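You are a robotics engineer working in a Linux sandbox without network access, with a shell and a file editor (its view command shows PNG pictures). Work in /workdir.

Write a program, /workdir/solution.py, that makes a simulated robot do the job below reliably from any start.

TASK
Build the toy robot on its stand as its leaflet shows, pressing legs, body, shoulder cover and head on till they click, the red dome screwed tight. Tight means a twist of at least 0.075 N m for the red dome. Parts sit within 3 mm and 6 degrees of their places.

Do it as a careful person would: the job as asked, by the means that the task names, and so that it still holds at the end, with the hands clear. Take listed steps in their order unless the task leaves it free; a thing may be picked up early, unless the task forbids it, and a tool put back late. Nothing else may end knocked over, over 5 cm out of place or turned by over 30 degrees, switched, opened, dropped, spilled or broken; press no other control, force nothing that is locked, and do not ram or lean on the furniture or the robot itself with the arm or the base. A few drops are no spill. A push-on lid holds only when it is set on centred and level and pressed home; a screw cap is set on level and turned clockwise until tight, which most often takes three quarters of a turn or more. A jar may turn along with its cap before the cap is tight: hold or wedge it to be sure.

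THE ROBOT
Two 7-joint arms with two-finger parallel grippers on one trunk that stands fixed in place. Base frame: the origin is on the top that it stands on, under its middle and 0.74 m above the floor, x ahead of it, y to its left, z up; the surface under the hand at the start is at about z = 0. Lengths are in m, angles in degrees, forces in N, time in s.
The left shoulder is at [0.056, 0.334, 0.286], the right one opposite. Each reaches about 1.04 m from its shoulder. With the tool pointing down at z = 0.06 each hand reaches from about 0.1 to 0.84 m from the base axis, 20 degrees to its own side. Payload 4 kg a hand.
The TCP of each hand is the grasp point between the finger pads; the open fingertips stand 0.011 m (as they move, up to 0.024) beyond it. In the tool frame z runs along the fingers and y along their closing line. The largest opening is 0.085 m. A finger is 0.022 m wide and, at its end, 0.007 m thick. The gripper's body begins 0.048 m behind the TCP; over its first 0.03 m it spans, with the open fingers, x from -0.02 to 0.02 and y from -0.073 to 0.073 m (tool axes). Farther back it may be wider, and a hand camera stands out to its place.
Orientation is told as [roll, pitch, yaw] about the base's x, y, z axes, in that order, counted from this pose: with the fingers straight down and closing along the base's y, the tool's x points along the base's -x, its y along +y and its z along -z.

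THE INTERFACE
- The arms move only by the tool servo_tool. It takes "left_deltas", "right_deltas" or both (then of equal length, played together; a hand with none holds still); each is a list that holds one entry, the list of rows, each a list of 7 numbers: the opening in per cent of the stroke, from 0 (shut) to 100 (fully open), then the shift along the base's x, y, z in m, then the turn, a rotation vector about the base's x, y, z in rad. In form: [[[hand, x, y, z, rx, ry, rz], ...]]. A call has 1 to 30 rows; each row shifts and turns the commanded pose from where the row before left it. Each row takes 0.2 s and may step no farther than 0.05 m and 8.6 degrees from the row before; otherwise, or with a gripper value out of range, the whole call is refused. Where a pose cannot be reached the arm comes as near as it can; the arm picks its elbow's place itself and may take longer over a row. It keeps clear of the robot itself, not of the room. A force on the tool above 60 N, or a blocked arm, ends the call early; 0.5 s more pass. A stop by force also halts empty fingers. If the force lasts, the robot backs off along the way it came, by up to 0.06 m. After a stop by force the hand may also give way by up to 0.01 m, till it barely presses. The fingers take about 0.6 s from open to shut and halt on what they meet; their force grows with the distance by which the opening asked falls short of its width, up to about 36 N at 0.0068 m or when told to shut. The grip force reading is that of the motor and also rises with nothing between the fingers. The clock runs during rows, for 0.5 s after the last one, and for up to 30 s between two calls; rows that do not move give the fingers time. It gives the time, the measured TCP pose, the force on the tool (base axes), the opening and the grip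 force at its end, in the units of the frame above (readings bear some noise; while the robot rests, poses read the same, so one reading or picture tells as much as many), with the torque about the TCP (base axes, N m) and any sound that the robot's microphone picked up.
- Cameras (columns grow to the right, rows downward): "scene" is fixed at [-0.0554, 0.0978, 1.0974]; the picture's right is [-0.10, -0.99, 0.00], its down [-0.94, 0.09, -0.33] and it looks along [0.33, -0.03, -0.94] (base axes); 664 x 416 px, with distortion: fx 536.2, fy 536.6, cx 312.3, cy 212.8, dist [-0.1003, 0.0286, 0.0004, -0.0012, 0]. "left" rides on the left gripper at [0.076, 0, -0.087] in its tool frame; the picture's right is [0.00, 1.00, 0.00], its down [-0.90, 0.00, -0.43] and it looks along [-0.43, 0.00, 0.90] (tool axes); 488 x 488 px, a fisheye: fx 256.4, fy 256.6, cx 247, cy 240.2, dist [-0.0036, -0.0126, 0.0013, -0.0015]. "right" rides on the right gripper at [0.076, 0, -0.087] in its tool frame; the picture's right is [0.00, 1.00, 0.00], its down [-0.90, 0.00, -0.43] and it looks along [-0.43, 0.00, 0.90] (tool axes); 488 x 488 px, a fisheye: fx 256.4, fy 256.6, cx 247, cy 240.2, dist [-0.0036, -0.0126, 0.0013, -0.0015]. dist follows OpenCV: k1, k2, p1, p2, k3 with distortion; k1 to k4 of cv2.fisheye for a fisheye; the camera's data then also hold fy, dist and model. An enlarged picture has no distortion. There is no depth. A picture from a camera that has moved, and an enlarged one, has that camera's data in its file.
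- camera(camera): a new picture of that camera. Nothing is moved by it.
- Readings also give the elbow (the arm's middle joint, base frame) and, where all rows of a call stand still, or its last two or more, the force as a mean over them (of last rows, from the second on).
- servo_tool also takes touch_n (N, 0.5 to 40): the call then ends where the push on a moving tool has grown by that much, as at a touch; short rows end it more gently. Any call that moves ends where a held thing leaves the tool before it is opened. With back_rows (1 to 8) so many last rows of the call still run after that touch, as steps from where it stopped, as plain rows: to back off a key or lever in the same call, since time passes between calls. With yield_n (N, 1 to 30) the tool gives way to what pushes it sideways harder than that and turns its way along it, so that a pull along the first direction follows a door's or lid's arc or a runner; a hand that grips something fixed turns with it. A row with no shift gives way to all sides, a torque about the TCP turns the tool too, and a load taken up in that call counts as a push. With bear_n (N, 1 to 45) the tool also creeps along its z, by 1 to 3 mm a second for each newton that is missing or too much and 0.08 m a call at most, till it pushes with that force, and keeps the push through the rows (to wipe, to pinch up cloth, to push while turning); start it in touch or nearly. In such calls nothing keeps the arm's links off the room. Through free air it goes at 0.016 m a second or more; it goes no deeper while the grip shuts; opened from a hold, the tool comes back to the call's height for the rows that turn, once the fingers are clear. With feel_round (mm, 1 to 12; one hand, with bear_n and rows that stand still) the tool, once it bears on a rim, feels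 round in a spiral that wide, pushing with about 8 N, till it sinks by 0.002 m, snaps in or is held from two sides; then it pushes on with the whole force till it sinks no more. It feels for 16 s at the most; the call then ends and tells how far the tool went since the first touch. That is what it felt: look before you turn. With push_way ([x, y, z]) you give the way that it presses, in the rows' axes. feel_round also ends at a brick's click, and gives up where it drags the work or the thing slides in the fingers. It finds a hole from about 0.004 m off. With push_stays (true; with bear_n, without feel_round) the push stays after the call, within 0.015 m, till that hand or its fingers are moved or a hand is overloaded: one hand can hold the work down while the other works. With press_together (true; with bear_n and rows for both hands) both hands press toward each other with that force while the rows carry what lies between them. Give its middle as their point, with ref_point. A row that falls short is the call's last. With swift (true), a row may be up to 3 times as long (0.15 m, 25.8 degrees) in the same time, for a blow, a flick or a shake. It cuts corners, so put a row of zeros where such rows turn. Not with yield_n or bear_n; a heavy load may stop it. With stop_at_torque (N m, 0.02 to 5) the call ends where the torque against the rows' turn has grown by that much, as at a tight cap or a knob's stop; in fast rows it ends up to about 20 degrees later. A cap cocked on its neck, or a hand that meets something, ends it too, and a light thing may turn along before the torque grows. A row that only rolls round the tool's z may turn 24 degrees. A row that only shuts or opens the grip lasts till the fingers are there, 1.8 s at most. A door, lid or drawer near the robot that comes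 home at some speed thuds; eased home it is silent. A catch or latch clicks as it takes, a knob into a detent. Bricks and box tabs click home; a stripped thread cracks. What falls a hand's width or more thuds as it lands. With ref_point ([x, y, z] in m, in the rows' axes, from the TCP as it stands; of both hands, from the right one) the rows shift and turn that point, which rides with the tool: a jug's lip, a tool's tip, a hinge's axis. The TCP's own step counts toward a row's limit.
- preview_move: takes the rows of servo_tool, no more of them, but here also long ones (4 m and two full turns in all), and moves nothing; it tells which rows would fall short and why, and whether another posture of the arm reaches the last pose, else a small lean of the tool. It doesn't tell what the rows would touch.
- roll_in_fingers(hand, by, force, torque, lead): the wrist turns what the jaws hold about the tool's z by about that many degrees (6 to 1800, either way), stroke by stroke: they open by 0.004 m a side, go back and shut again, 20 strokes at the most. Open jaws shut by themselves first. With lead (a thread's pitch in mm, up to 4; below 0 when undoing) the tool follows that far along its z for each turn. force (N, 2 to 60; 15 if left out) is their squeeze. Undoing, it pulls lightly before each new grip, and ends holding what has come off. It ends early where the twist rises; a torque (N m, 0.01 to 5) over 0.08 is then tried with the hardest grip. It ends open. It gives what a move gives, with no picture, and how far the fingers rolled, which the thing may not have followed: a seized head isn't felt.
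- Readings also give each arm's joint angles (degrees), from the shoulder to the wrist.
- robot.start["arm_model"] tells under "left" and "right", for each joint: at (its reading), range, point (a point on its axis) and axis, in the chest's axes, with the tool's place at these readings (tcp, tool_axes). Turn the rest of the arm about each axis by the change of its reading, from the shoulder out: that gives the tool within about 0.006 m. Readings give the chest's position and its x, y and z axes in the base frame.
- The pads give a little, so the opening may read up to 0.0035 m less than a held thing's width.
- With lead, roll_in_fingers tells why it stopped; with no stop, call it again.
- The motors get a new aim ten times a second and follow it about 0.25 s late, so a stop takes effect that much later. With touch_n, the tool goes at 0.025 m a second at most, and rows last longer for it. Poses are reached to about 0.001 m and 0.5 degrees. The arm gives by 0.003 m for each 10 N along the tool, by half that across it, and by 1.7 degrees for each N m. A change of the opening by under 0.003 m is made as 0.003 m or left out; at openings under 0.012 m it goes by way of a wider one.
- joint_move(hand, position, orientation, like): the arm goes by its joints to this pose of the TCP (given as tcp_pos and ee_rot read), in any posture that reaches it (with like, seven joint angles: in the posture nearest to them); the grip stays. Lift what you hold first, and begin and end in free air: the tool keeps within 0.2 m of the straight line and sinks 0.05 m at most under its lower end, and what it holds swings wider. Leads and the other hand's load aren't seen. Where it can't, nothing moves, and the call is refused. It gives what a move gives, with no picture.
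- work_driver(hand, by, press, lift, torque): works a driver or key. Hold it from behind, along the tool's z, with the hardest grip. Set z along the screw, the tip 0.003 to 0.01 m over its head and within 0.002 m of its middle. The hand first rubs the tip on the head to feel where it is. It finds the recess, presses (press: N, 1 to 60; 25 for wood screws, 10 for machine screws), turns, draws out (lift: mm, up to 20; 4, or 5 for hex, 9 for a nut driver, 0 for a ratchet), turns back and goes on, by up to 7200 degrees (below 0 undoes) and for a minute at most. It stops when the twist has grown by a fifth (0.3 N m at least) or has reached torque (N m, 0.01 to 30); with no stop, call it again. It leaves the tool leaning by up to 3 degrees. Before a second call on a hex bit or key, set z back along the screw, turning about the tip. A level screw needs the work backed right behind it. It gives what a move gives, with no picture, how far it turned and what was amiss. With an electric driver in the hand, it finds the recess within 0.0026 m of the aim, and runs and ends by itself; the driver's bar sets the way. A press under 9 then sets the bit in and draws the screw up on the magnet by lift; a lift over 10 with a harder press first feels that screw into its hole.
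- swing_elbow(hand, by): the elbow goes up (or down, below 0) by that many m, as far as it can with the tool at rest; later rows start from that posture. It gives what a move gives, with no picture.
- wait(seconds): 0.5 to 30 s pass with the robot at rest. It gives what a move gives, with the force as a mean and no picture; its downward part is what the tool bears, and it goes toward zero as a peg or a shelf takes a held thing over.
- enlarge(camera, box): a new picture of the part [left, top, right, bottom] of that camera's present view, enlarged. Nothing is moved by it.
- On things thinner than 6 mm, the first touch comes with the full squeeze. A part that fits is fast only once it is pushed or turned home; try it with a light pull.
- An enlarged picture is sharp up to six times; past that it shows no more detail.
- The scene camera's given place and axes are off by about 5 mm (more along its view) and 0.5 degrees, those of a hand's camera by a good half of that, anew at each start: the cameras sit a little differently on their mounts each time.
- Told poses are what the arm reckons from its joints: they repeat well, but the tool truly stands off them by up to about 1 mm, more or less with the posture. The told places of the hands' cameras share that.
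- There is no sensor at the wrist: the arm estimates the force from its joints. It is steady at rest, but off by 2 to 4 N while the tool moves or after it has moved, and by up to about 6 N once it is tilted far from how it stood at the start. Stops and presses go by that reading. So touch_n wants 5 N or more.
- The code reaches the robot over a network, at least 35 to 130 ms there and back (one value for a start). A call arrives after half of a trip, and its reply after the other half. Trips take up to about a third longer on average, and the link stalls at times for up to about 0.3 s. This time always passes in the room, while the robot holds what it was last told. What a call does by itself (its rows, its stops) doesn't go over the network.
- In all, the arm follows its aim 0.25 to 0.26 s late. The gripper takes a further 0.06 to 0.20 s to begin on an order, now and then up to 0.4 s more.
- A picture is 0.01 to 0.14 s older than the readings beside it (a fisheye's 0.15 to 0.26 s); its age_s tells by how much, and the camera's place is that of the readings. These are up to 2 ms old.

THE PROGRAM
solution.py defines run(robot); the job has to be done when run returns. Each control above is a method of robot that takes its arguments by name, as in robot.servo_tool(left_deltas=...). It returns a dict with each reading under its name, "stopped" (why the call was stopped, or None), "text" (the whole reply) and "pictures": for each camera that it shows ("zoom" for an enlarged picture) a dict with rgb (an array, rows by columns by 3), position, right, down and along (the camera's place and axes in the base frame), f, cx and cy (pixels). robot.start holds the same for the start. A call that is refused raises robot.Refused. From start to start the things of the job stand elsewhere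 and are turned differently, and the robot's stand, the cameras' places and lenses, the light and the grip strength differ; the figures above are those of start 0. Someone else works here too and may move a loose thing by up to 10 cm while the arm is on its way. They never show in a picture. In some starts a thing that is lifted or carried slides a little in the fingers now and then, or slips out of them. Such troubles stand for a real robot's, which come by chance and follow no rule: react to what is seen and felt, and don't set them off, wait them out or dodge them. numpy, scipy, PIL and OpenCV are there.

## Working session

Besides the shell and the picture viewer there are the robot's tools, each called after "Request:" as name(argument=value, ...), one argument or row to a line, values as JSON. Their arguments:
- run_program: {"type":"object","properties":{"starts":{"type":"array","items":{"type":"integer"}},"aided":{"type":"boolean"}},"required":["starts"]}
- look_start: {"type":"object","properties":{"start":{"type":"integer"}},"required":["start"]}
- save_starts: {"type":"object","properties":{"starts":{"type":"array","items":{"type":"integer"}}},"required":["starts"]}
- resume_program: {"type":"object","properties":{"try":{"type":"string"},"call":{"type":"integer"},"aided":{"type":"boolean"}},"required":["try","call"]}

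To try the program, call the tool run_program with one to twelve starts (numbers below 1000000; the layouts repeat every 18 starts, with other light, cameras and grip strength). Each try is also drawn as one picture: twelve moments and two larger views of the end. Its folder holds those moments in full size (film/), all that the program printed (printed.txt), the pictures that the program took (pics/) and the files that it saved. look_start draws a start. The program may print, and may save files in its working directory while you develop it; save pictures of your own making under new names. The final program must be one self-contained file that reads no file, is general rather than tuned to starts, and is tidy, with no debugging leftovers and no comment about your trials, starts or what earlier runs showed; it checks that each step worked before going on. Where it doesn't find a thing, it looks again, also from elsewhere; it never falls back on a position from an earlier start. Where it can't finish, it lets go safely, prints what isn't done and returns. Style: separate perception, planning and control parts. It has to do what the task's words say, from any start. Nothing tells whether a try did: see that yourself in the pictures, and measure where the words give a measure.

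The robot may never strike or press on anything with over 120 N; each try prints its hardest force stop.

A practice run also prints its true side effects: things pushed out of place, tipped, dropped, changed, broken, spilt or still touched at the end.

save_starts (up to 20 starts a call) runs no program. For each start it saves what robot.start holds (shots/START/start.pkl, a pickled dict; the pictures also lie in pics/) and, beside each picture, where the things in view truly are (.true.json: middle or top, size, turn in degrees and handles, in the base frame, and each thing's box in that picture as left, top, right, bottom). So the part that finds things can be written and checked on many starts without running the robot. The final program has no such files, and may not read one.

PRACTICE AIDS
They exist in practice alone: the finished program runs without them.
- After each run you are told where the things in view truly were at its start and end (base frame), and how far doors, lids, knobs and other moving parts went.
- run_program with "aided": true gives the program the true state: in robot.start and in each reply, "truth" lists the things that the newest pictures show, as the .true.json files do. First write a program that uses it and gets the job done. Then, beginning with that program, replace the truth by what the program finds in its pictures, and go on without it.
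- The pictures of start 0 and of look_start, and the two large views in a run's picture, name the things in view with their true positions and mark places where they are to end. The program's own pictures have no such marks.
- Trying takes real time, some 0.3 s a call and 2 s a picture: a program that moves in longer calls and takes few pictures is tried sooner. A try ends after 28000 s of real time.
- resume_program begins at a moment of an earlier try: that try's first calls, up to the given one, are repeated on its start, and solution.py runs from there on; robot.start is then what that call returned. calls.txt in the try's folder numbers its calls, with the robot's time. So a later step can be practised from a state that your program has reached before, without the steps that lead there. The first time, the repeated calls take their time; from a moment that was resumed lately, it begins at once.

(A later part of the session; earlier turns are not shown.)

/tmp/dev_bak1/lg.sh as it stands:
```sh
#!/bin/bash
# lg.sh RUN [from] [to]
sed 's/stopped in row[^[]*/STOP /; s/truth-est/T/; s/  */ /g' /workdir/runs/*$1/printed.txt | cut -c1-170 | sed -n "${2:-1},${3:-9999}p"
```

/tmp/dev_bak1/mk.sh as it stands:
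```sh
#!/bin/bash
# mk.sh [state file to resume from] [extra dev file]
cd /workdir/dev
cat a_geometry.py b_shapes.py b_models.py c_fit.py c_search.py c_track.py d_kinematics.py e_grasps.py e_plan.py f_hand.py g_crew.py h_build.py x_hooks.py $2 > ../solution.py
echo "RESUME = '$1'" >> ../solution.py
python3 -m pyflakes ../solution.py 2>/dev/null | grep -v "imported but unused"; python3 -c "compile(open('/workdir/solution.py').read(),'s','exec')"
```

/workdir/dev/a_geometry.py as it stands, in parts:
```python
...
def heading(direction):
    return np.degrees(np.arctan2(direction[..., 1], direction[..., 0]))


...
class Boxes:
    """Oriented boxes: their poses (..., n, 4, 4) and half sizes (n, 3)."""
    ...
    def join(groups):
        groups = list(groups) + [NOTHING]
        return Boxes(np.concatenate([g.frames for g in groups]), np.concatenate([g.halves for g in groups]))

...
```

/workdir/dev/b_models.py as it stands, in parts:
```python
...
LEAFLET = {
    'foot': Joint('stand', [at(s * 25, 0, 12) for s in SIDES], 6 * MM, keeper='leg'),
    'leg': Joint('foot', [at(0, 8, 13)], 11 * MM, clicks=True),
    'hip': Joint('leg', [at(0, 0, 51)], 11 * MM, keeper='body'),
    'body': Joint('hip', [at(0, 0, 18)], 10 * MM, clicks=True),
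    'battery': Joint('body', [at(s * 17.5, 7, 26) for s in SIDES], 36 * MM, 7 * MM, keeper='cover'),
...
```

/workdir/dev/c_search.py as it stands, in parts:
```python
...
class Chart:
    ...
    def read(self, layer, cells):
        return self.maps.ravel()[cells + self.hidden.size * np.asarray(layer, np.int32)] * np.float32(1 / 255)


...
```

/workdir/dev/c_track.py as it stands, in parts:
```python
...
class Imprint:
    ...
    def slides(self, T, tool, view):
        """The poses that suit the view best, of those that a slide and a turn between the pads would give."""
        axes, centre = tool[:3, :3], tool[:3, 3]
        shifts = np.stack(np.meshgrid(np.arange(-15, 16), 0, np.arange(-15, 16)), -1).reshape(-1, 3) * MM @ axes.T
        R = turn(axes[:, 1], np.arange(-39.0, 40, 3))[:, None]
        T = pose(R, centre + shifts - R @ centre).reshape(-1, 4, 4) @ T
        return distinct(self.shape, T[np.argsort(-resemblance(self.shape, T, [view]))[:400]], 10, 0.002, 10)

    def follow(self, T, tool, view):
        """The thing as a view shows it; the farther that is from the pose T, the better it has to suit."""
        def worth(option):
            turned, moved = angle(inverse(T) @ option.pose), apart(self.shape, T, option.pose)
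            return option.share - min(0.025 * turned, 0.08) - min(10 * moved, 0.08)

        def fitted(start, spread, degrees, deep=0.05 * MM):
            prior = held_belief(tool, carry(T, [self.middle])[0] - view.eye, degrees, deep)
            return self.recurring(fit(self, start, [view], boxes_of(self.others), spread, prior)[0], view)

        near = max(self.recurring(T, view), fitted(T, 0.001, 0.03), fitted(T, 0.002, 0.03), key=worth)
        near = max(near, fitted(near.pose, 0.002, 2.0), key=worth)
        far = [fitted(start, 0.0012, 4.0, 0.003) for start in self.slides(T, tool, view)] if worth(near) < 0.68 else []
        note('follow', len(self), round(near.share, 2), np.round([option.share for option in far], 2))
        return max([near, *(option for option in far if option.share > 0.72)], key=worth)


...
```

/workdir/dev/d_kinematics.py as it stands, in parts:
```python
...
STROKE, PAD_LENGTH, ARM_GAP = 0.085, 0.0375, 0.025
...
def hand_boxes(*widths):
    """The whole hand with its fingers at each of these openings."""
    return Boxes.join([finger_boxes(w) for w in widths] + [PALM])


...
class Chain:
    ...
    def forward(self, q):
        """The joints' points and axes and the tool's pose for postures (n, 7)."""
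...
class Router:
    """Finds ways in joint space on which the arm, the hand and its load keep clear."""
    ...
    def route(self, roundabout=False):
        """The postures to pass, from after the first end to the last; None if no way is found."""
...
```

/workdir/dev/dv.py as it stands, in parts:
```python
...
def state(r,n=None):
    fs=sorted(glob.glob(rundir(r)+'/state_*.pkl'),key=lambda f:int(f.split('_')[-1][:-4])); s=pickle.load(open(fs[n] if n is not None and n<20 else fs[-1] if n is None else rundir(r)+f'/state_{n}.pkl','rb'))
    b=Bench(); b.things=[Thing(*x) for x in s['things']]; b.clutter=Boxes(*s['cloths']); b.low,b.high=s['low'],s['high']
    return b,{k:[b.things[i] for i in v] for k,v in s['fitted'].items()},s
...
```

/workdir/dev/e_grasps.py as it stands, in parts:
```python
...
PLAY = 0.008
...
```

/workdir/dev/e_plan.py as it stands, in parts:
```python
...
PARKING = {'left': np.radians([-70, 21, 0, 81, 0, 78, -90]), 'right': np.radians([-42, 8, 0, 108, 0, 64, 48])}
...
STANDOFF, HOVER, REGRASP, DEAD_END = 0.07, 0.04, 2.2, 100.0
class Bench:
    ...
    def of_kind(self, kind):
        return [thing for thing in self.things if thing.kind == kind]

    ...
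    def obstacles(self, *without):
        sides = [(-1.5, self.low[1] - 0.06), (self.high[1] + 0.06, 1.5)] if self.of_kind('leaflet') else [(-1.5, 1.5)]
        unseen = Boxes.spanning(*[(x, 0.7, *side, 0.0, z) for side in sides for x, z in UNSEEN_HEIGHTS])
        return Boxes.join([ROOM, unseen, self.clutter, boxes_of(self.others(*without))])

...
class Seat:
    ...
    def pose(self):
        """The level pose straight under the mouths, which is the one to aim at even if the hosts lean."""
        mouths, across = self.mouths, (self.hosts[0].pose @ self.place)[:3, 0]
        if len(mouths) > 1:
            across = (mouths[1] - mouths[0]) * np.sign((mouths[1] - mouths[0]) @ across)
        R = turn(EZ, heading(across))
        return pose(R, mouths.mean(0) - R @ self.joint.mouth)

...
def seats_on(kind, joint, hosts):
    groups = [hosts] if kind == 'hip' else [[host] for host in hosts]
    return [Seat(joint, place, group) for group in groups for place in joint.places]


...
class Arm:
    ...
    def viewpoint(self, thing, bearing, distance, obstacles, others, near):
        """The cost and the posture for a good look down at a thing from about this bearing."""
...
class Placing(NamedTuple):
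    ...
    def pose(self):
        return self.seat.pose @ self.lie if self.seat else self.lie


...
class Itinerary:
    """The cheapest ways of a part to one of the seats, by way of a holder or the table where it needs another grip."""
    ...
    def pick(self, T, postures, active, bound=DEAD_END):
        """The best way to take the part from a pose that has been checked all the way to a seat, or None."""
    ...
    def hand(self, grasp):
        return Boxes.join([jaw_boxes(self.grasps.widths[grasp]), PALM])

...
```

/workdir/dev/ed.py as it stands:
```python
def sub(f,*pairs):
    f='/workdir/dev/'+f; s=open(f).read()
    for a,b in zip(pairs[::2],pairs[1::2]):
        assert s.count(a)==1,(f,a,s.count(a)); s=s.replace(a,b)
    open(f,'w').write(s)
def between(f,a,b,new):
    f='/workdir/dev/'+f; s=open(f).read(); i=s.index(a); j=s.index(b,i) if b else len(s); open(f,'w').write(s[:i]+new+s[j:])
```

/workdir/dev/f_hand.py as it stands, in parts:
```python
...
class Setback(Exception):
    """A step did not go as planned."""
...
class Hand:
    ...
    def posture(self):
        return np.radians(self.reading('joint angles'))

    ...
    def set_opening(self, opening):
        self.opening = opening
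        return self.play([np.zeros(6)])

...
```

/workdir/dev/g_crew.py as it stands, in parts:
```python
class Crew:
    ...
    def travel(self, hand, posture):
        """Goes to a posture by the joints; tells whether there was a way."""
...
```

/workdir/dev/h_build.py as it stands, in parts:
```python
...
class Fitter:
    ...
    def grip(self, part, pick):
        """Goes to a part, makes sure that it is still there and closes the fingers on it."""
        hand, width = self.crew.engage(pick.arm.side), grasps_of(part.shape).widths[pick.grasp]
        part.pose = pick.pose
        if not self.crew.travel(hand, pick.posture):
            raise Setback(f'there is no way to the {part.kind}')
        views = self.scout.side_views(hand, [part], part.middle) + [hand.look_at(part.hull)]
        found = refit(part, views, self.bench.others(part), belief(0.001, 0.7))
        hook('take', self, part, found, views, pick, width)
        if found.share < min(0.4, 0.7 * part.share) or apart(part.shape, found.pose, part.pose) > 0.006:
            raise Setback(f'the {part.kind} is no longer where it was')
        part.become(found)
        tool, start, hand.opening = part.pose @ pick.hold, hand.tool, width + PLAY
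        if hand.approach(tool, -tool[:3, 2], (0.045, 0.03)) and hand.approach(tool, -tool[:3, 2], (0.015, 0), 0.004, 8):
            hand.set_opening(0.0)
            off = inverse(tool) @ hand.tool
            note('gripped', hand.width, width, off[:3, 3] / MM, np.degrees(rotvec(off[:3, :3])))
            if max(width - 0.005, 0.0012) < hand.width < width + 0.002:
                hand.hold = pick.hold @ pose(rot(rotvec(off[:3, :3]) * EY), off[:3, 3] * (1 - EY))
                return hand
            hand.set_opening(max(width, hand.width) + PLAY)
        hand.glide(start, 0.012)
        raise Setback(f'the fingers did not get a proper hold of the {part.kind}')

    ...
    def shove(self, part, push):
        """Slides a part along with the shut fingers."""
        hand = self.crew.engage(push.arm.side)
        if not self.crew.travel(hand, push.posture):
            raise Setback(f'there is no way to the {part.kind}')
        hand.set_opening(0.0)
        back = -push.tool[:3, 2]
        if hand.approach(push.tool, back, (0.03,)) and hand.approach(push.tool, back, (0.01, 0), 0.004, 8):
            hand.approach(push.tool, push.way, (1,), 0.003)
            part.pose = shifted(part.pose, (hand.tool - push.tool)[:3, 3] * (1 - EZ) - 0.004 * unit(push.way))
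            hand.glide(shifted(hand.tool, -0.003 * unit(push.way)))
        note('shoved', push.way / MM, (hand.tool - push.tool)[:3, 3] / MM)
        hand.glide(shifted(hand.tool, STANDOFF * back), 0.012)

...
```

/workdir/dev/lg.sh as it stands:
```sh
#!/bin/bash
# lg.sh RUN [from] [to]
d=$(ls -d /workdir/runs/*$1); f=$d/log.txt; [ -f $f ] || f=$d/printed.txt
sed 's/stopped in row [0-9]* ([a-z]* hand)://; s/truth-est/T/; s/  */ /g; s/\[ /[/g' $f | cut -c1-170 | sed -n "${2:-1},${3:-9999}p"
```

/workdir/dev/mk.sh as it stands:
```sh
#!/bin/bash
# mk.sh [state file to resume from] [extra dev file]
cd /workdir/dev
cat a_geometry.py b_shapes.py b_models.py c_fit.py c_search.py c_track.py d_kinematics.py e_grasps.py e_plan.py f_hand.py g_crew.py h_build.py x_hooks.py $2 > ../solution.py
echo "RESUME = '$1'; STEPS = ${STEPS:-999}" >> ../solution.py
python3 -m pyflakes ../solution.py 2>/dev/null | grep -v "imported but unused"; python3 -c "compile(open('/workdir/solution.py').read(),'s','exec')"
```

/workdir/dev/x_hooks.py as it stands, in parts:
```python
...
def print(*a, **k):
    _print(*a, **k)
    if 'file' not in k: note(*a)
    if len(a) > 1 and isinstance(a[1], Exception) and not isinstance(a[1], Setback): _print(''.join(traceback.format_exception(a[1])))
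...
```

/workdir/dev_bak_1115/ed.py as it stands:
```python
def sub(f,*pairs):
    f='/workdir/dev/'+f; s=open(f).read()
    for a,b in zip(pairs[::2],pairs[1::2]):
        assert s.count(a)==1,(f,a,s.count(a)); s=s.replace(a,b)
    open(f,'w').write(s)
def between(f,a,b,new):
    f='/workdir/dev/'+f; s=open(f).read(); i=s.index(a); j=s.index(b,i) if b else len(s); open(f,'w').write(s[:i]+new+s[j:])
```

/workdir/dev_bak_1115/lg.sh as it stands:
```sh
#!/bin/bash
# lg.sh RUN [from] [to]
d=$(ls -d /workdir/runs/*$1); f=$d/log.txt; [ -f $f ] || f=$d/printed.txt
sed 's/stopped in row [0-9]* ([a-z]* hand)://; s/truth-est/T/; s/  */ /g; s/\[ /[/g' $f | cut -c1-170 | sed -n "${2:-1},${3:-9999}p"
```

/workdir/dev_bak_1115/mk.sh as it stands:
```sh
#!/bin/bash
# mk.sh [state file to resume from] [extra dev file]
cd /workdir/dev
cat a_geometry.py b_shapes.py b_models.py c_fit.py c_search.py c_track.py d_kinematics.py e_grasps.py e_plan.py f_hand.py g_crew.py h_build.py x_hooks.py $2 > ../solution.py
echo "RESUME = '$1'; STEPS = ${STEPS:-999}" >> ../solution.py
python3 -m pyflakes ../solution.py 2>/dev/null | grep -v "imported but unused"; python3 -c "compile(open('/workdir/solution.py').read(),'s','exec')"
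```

```bash
cd /workdir/dev; ./lg.sh 044_start221 | grep -A3 "^\[1166" | cut -c1-190;  ./lg.sh 044_start221 | grep -B3 "Setback: the arm slid" | cut -c1-190| head -8; python3 dv.py 044_start221 131,132 2 600
```

```text
[1166 1603s] hold arm 131 [-0.54 -0. -0.42] [0. 0. -0.] share 0.37 T [-0.79 -1.02 -0.86] tilt 88 yaw 31.0
[1171 1619s] placing post board [404.19 241.35 16.98] drop 0 tilt 45
[1173 1620s] follow 16 0.59 [0.47 0.71 0.71 0.41 0.35 0.35 0.71 0.82 0.82 0.82]
[1173 1620s] hold arm 132 [14.68 -0.02 -2.13] [-0.01 16.61 0.01] share 0.82 T [-0.47 -7.74 -15.8 ] tilt 0 yaw 90.0
[1135 1556s] follow 183 0.87 []
[1135 1556s] hold arm 128 [0.17 -0.11 0.06] [-0. -0. 0.] share 0.87 T [-0.25 -0.29 -2.15] tilt 91 yaw -157.0
[1137 1558s] put down [-0.53 -0. 5.09] [-0.2 0.3 1.2]
[1139 1561s] Setback: the arm slid in the fingers
--
[1175 1622s] Setback: the arm cannot be put anywhere
[1176 1623s] Setback: the arm cannot be put anywhere
[1177 1624s] Setback: the arm cannot be put anywhere
```

View /workdir/pics/m.png

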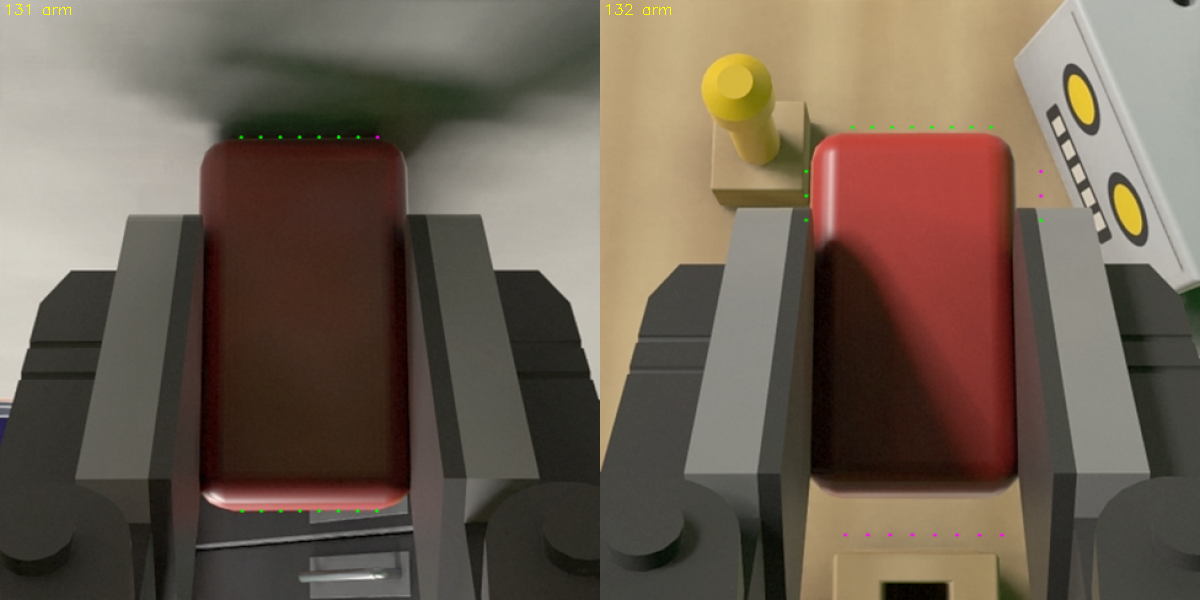

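```bash
cd /workdir/dev; sed -n 7,14p dv.py | cut -c1-260; grep -h "follow" ../runs/04[24]_*/log.txt | awk '{print $4}' | sort -n | awk '{a[NR]=$1} END{print NR, a[int(NR*0.01)],a[int(NR*0.03)], a[int(NR*0.1)], a[int(NR*0.5)]}'; grep -h "follow" ../runs/04[24]_*/log.txt ../runs/03[78]_*/log.txt | grep -v "\[\]" | awk '$4<45' | cut -c1-120; cat > t_223.py <<'EOF'
exec(open('/workdir/dev/t_drop.py').read().split("if __na"+"me__")[0])
import time
np.set_printoptions(precision=2,suppress=True,linewidth=200)
b,fi,s=state('044_start223',779); kind='cover'; joint=LEAFLET[kind]; part=b.of_kind(kind)[0]
seats=seats_on(kind,joint,fi[joint.host]); failed=[]
ob=b.obstacles(part)
q0=arms[0].viewpoint(part,heading(part.pose[:3,1]),0.17,Boxes.join([ob,part.boxes]),ob,PARKING['left'])[1]
print(np.degrees(q0))
for k in range(5):
    it=Itinerary(b,arms,part,seats,REGRASP+k,failed); p=it.pick(part.pose,dict(PARKING)|{'left':q0},'left'); failed.append(p)
    o=Boxes.join([b.obstacles(),p.arm.partner]); out=[]
    for w in (STROKE,it.grasps.widths[p.grasp]+PLAY):
        t=time.time(); r=Router(p.arm.chain,o,hand_boxes(w),[q0,p.posture]); out+=[r.end_gaps*1000,bool(r.route()),round(time.time()-t,1)]
    print(p.arm.side,np.degrees(p.posture).round(),p.arm.chain.forward(p.posture[None])[2][0][:3,2:].T.round(2).tolist(),*out)
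EOF
python3 t_223.py
```

```text
def state(r,n=None):
    fs=sorted(glob.glob(rundir(r)+'/state_*.pkl'),key=lambda f:int(f.split('_')[-1][:-4])); s=pickle.load(open(fs[n] if n is not None and n<20 else fs[-1] if n is None else rundir(r)+f'/state_{n}.pkl','rb'))
    b=Bench(); b.things=[Thing(*x) for x in s['things']]; b.clutter=Boxes(*s['cloths']); b.low,b.high=s['low'],s['high']
    return b,{k:[b.things[i] for i in v] for k,v in s['fitted'].items()},s
def snapshot(r,n):
    d=pickle.load(open(glob.glob(rundir(r)+f'/v{n:03d}_*.pkl')[0],'rb')); vs=[]; ms={}
    for o in d['views']:
        m=ms.setdefault(o['offset'].tobytes(),Mount()); m.offset,m.cast,m.doubt=o['offset'],o['cast'],0.0005
635 38 45 57 134
[816 1136s] follow 42 0.56 [0.95 0.93 0.93 0.51 0.95 0.91 0.56 0.93 0.56 0.95]
[1173 1620s] follow 16 0.59 [0.47 0.71 0.71 0.41 0.35 0.35 0.71 0.82 0.82 0.82]
[1557 2544s] follow 32 0.6 [0.75 0.71 0.69 0.69 0.77 0.58 0.65 0.63 0.8  0.74]
[ -66.15   19.82    0.08  121.32   -3.59   66.71 -137.96]
left [-94.  50.   4. 127. -23.  65.   2.] [[0.42, -0.76, -0.5], [0.15, 0.43, 0.09]] [24.57  8.97] False 0.6 [23.71 20.48] True 0.2
left [-94.  50.   5. 128. -24.  64.   3.] [[0.42, -0.76, -0.5], [0.15, 0.43, 0.09]] [24.57  6.92] False 0.6 [23.71 17.29] True 0.2
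left [-93.  50.   5. 129. -24.  63.   4.] [[0.42, -0.76, -0.5], [0.15, 0.42, 0.09]] [24.57  4.46] False 0.7 [23.71 14.85] True 0.2
left [-94.  49.   5. 128. -23.  65.   2.] [[0.42, -0.76, -0.5], [0.15, 0.43, 0.1]] [24.57  2.03] False 0.7 [23.71 16.94] True 0.2
left [-95.  50.   4. 126. -22.  65.   2.] [[0.42, -0.76, -0.5], [0.14, 0.43, 0.09]] [24.57  8.74] False 0.7 [23.71 22.13] True 0.2
```

```bash
cd /workdir/dev; cat > /tmp/e4.py <<'EOF'
exec(open('ed.py').read())
sub('c_track.py',"""        far = [fitted(start, 0.0012, 4.0, 0.003) for start in self.slides(T, tool, view)] if worth(near) < 0.68 else []
""","""        starts = self.slides(T, tool, view) if worth(near) < 0.68 and len(self) > 35 else []
        far = [fitted(start, 0.0012, 4.0, 0.003) for start in starts]
""")
sub('h_build.py',"""        if not self.crew.travel(hand, pick.posture):
            raise Setback(f'there is no way to the {part.kind}')
        views =""","""        if not self.crew.travel(hand, pick.posture):
            hand.set_opening(width + PLAY)
        if not self.crew.travel(hand, pick.posture):
            raise Setback(f'there is no way to the {part.kind}')
        views =""",
"""        if not self.crew.travel(hand, push.posture):
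            raise Setback(f'there is no way to the {part.kind}')
        hand.set_opening(0.0)
""","""        hand.set_opening(0.0)
        if not self.crew.travel(hand, push.posture):
            raise Setback(f'there is no way to the {part.kind}')
""")
EOF
python3 /tmp/e4.py; grep -n "POSTURE OFF" ../runs/04[24]*/log.txt | wc -l; grep -c "REFUSED" ../runs/04[24]*/log.txt | tr '\n' ' '
```

```text
7
../runs/042_start210/log.txt:2 ../runs/042_start211/log.txt:1 ../runs/042_start212/log.txt:0 ../runs/042_start213/log.txt:3 ../runs/042_start214/log.txt:4 ../runs/042_start215/log.txt:1 ../runs/042_start216/log.txt:1 ../runs/042_start217/log.txt:2 ../runs/042_start218/log.txt:1 ../runs/044_start221/log.txt:0 ../runs/044_start223/log.txt:2 
```

```bash
cd /workdir/dev; cat > /tmp/e5.py <<'EOF'
exec(open('ed.py').read())
sub('h_build.py',"""            hand.set_opening(width + PLAY)
        if not self.crew.travel(hand, pick.posture):
            raise Setback(f'there is no way to the {part.kind}')
""","""            hand.set_opening(width + PLAY)
            if not self.crew.travel(hand, pick.posture):
                raise Setback(f'there is no way to the {part.kind}')
""")
EOF
python3 /tmp/e5.py; for r in 044_start223 042_start214 042_start211; do ./lg.sh $r | grep -v follow | grep -B2 -A3 "no longer" | cut -c1-190; echo; done;  ./lg.sh 042_start216 | grep -v follow | grep -B5 -A3 "no way" | cut -c1-190; grep -h "POSTURE OFF" ../runs/04[24]*/log.txt
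```

```text
[1419 2333s] examine antenna 158 2 [-1.27 3.76 -0.82] [3.23 -14.53 159.91] share 0.51 T [1.64 -3.48 0.32] tilt 0 yaw -90.0
[1431 2350s] take antenna 159 3 [0.8 -0.73 0.84] [-1.34 -0.07 -0.01] share 0.25 T [0.84 -2.76 -0.52] tilt 0 yaw -90.0 left tilt 17 w 12
[1431 2350s] Setback: the antenna is no longer where it was
[1431 2350s] ===== antenna cpu 193 rss 382 now 211
[1438 2364s] examine antenna 160 2 [-0.24 -4.21 0.11] [-4.39 15.74 -175.74] share 0.63 T [1.88 0.72 0.21] tilt 0 yaw -90.0
[1450 2392s] take antenna 161 3 [0.75 0.55 1.89] [0.47 -1.86 0.02] share 0.63 T [1.14 0.17 -1.69] tilt 0 yaw -90.0 left tilt 15 w 12

[2058 3179s] examine antenna 239 2 [-1.47 -3.57 -1.43] [-5.63 -13.04 -147.66] share 0.46 T [0.74 3.24 0.96] tilt 0 yaw -91.0
[2069 3196s] take antenna 240 3 [0.66 -0.3 1.88] [0.88 -0.58 0.08] share 0.26 T [0.09 3.54 -0.93] tilt 0 yaw -91.0 left tilt 14 w 12
[2069 3196s] Setback: the antenna is no longer where it was
[2069 3196s] ===== antenna cpu 249 rss 376 now 289
[2077 3212s] examine antenna 241 2 [0.32 2.82 -0.21] [1.44 -18.51 -170.82] share 0.44 T [0.43 0.42 1.16] tilt 0 yaw -91.0
[2089 3231s] take antenna 242 3 [0.7 -0.03 0.99] [1.07 1.39 0. ] share 0.67 T [-0.27 0.45 0.18] tilt 0 yaw -91.0 left tilt 28 w 12

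[912 1381s] examine cover 101 2 [0.02 -0.39 0.16] [0.19 0.09 -0.54] share 0.71 T [-0.02 0.58 -0.16] tilt 0 yaw -150.0
[924 1396s] take cover 102 3 [0.11 0.32 -0.64] [-0.02 -0.08 0.32] share 0.02 T [-19.13 59.27 0.48] tilt 0 yaw -141.0 left tilt 0 w 50
[924 1396s] Setback: the cover is no longer where it was
[924 1396s] ===== cover cpu 120 rss 392 now 304
[932 1411s] examine cover 103 2 [-2.33 1.24 1.28] [1.63 9.9 1.07] share 0.02 T [-16.69 58.35 -1.43] tilt 0 yaw -141.0
[947 1447s] search cover 104 2 [-17.23 57.46 0.76] [-1.07 -10.25 8.65] share 0.67 T [0.53 0.89 -2.19] tilt 0 yaw -141.0

[1047 1571s] hold arm 115 [-0.59 -0.35 -0.21] [-0. 0.01 -0. ] share 0.86 T [-0.12 0.53 -0.93] tilt 92 yaw -30.0
[1050 1574s] hold arm 116 [0.21 -0.04 0.12] [-0.21 1. -0.15] share 0.93 T [0.15 0.44 -1. ] tilt 92 yaw -30.0
[1052 1578s] put down [-0.8 -0.77 1.09] [-1. 0.5 1.9]
[1054 1580s] ===== arm cpu 135 rss 386 now 235
[1061 1595s] examine arm 117 2 [-0.94 -0.88 0.27] [0. -0.31 -0.1 ] share 0.67 T [0.22 1.13 -0.52] tilt 92 yaw -30.0
[1061 1595s] Setback: there is no way to the arm
[1061 1595s] ===== arm cpu 142 rss 386 now 235
[1068 1616s] examine arm 118 2 [-0.06 0.02 -0.1 ] [-0. 0.05 0.01] share 0.67 T [0.28 1.12 -0.42] tilt 92 yaw -30.0
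[1081 1635s] take arm 119 3 [-0.29 -0.77 0.04] [0.4 0.62 0.16] share 0.63 T [0.57 1.88 -0.46] tilt 92 yaw -30.0 left tilt 62 w 34
[1983 2989s] POSTURE OFF [ -8.  -1.  29. 108.   0.  73. -74.] [-37.  -0.   0. 108.  -0.  73. -74.]
[1984 2991s] POSTURE OFF [ -8.  -1.  29. 108.   0.  73. -74.] [-37.  -0.   0. 108.  -0.  73. -74.]
[1545 2437s] POSTURE OFF [  26.    0.  -22.   98.    0.   81. -136.] [  48.   -1.    0.   99.    0.   81. -136.]
[1733 2696s] POSTURE OFF [ 51.   1. -23. 116.  15.  77. 131.] [ 72.   1.  -2. 117.  15.  77. 131.]
[1820 2670s] POSTURE OFF [-61.   0. -17.  87.  14. 107. 136.] [-41.  -0.   3.  88.  14. 107. 136.]
[1210 1935s] POSTURE OFF [-37.  -0.  24. 118. -13.  71. -54.] [-60.   0.   0. 117. -13.  71. -54.]
[1211 1937s] POSTURE OFF [-37.  -0.  24. 118. -13.  71. -54.] [-60.   0.   0. 117. -13.  71. -54.]
```

```bash
cd /workdir/dev; ./mk.sh; df -h /workdir | tail -1; du -sh ../runs
```

```text
/dev/vda        252G   24G   58G  29% /
22G	../runs
```

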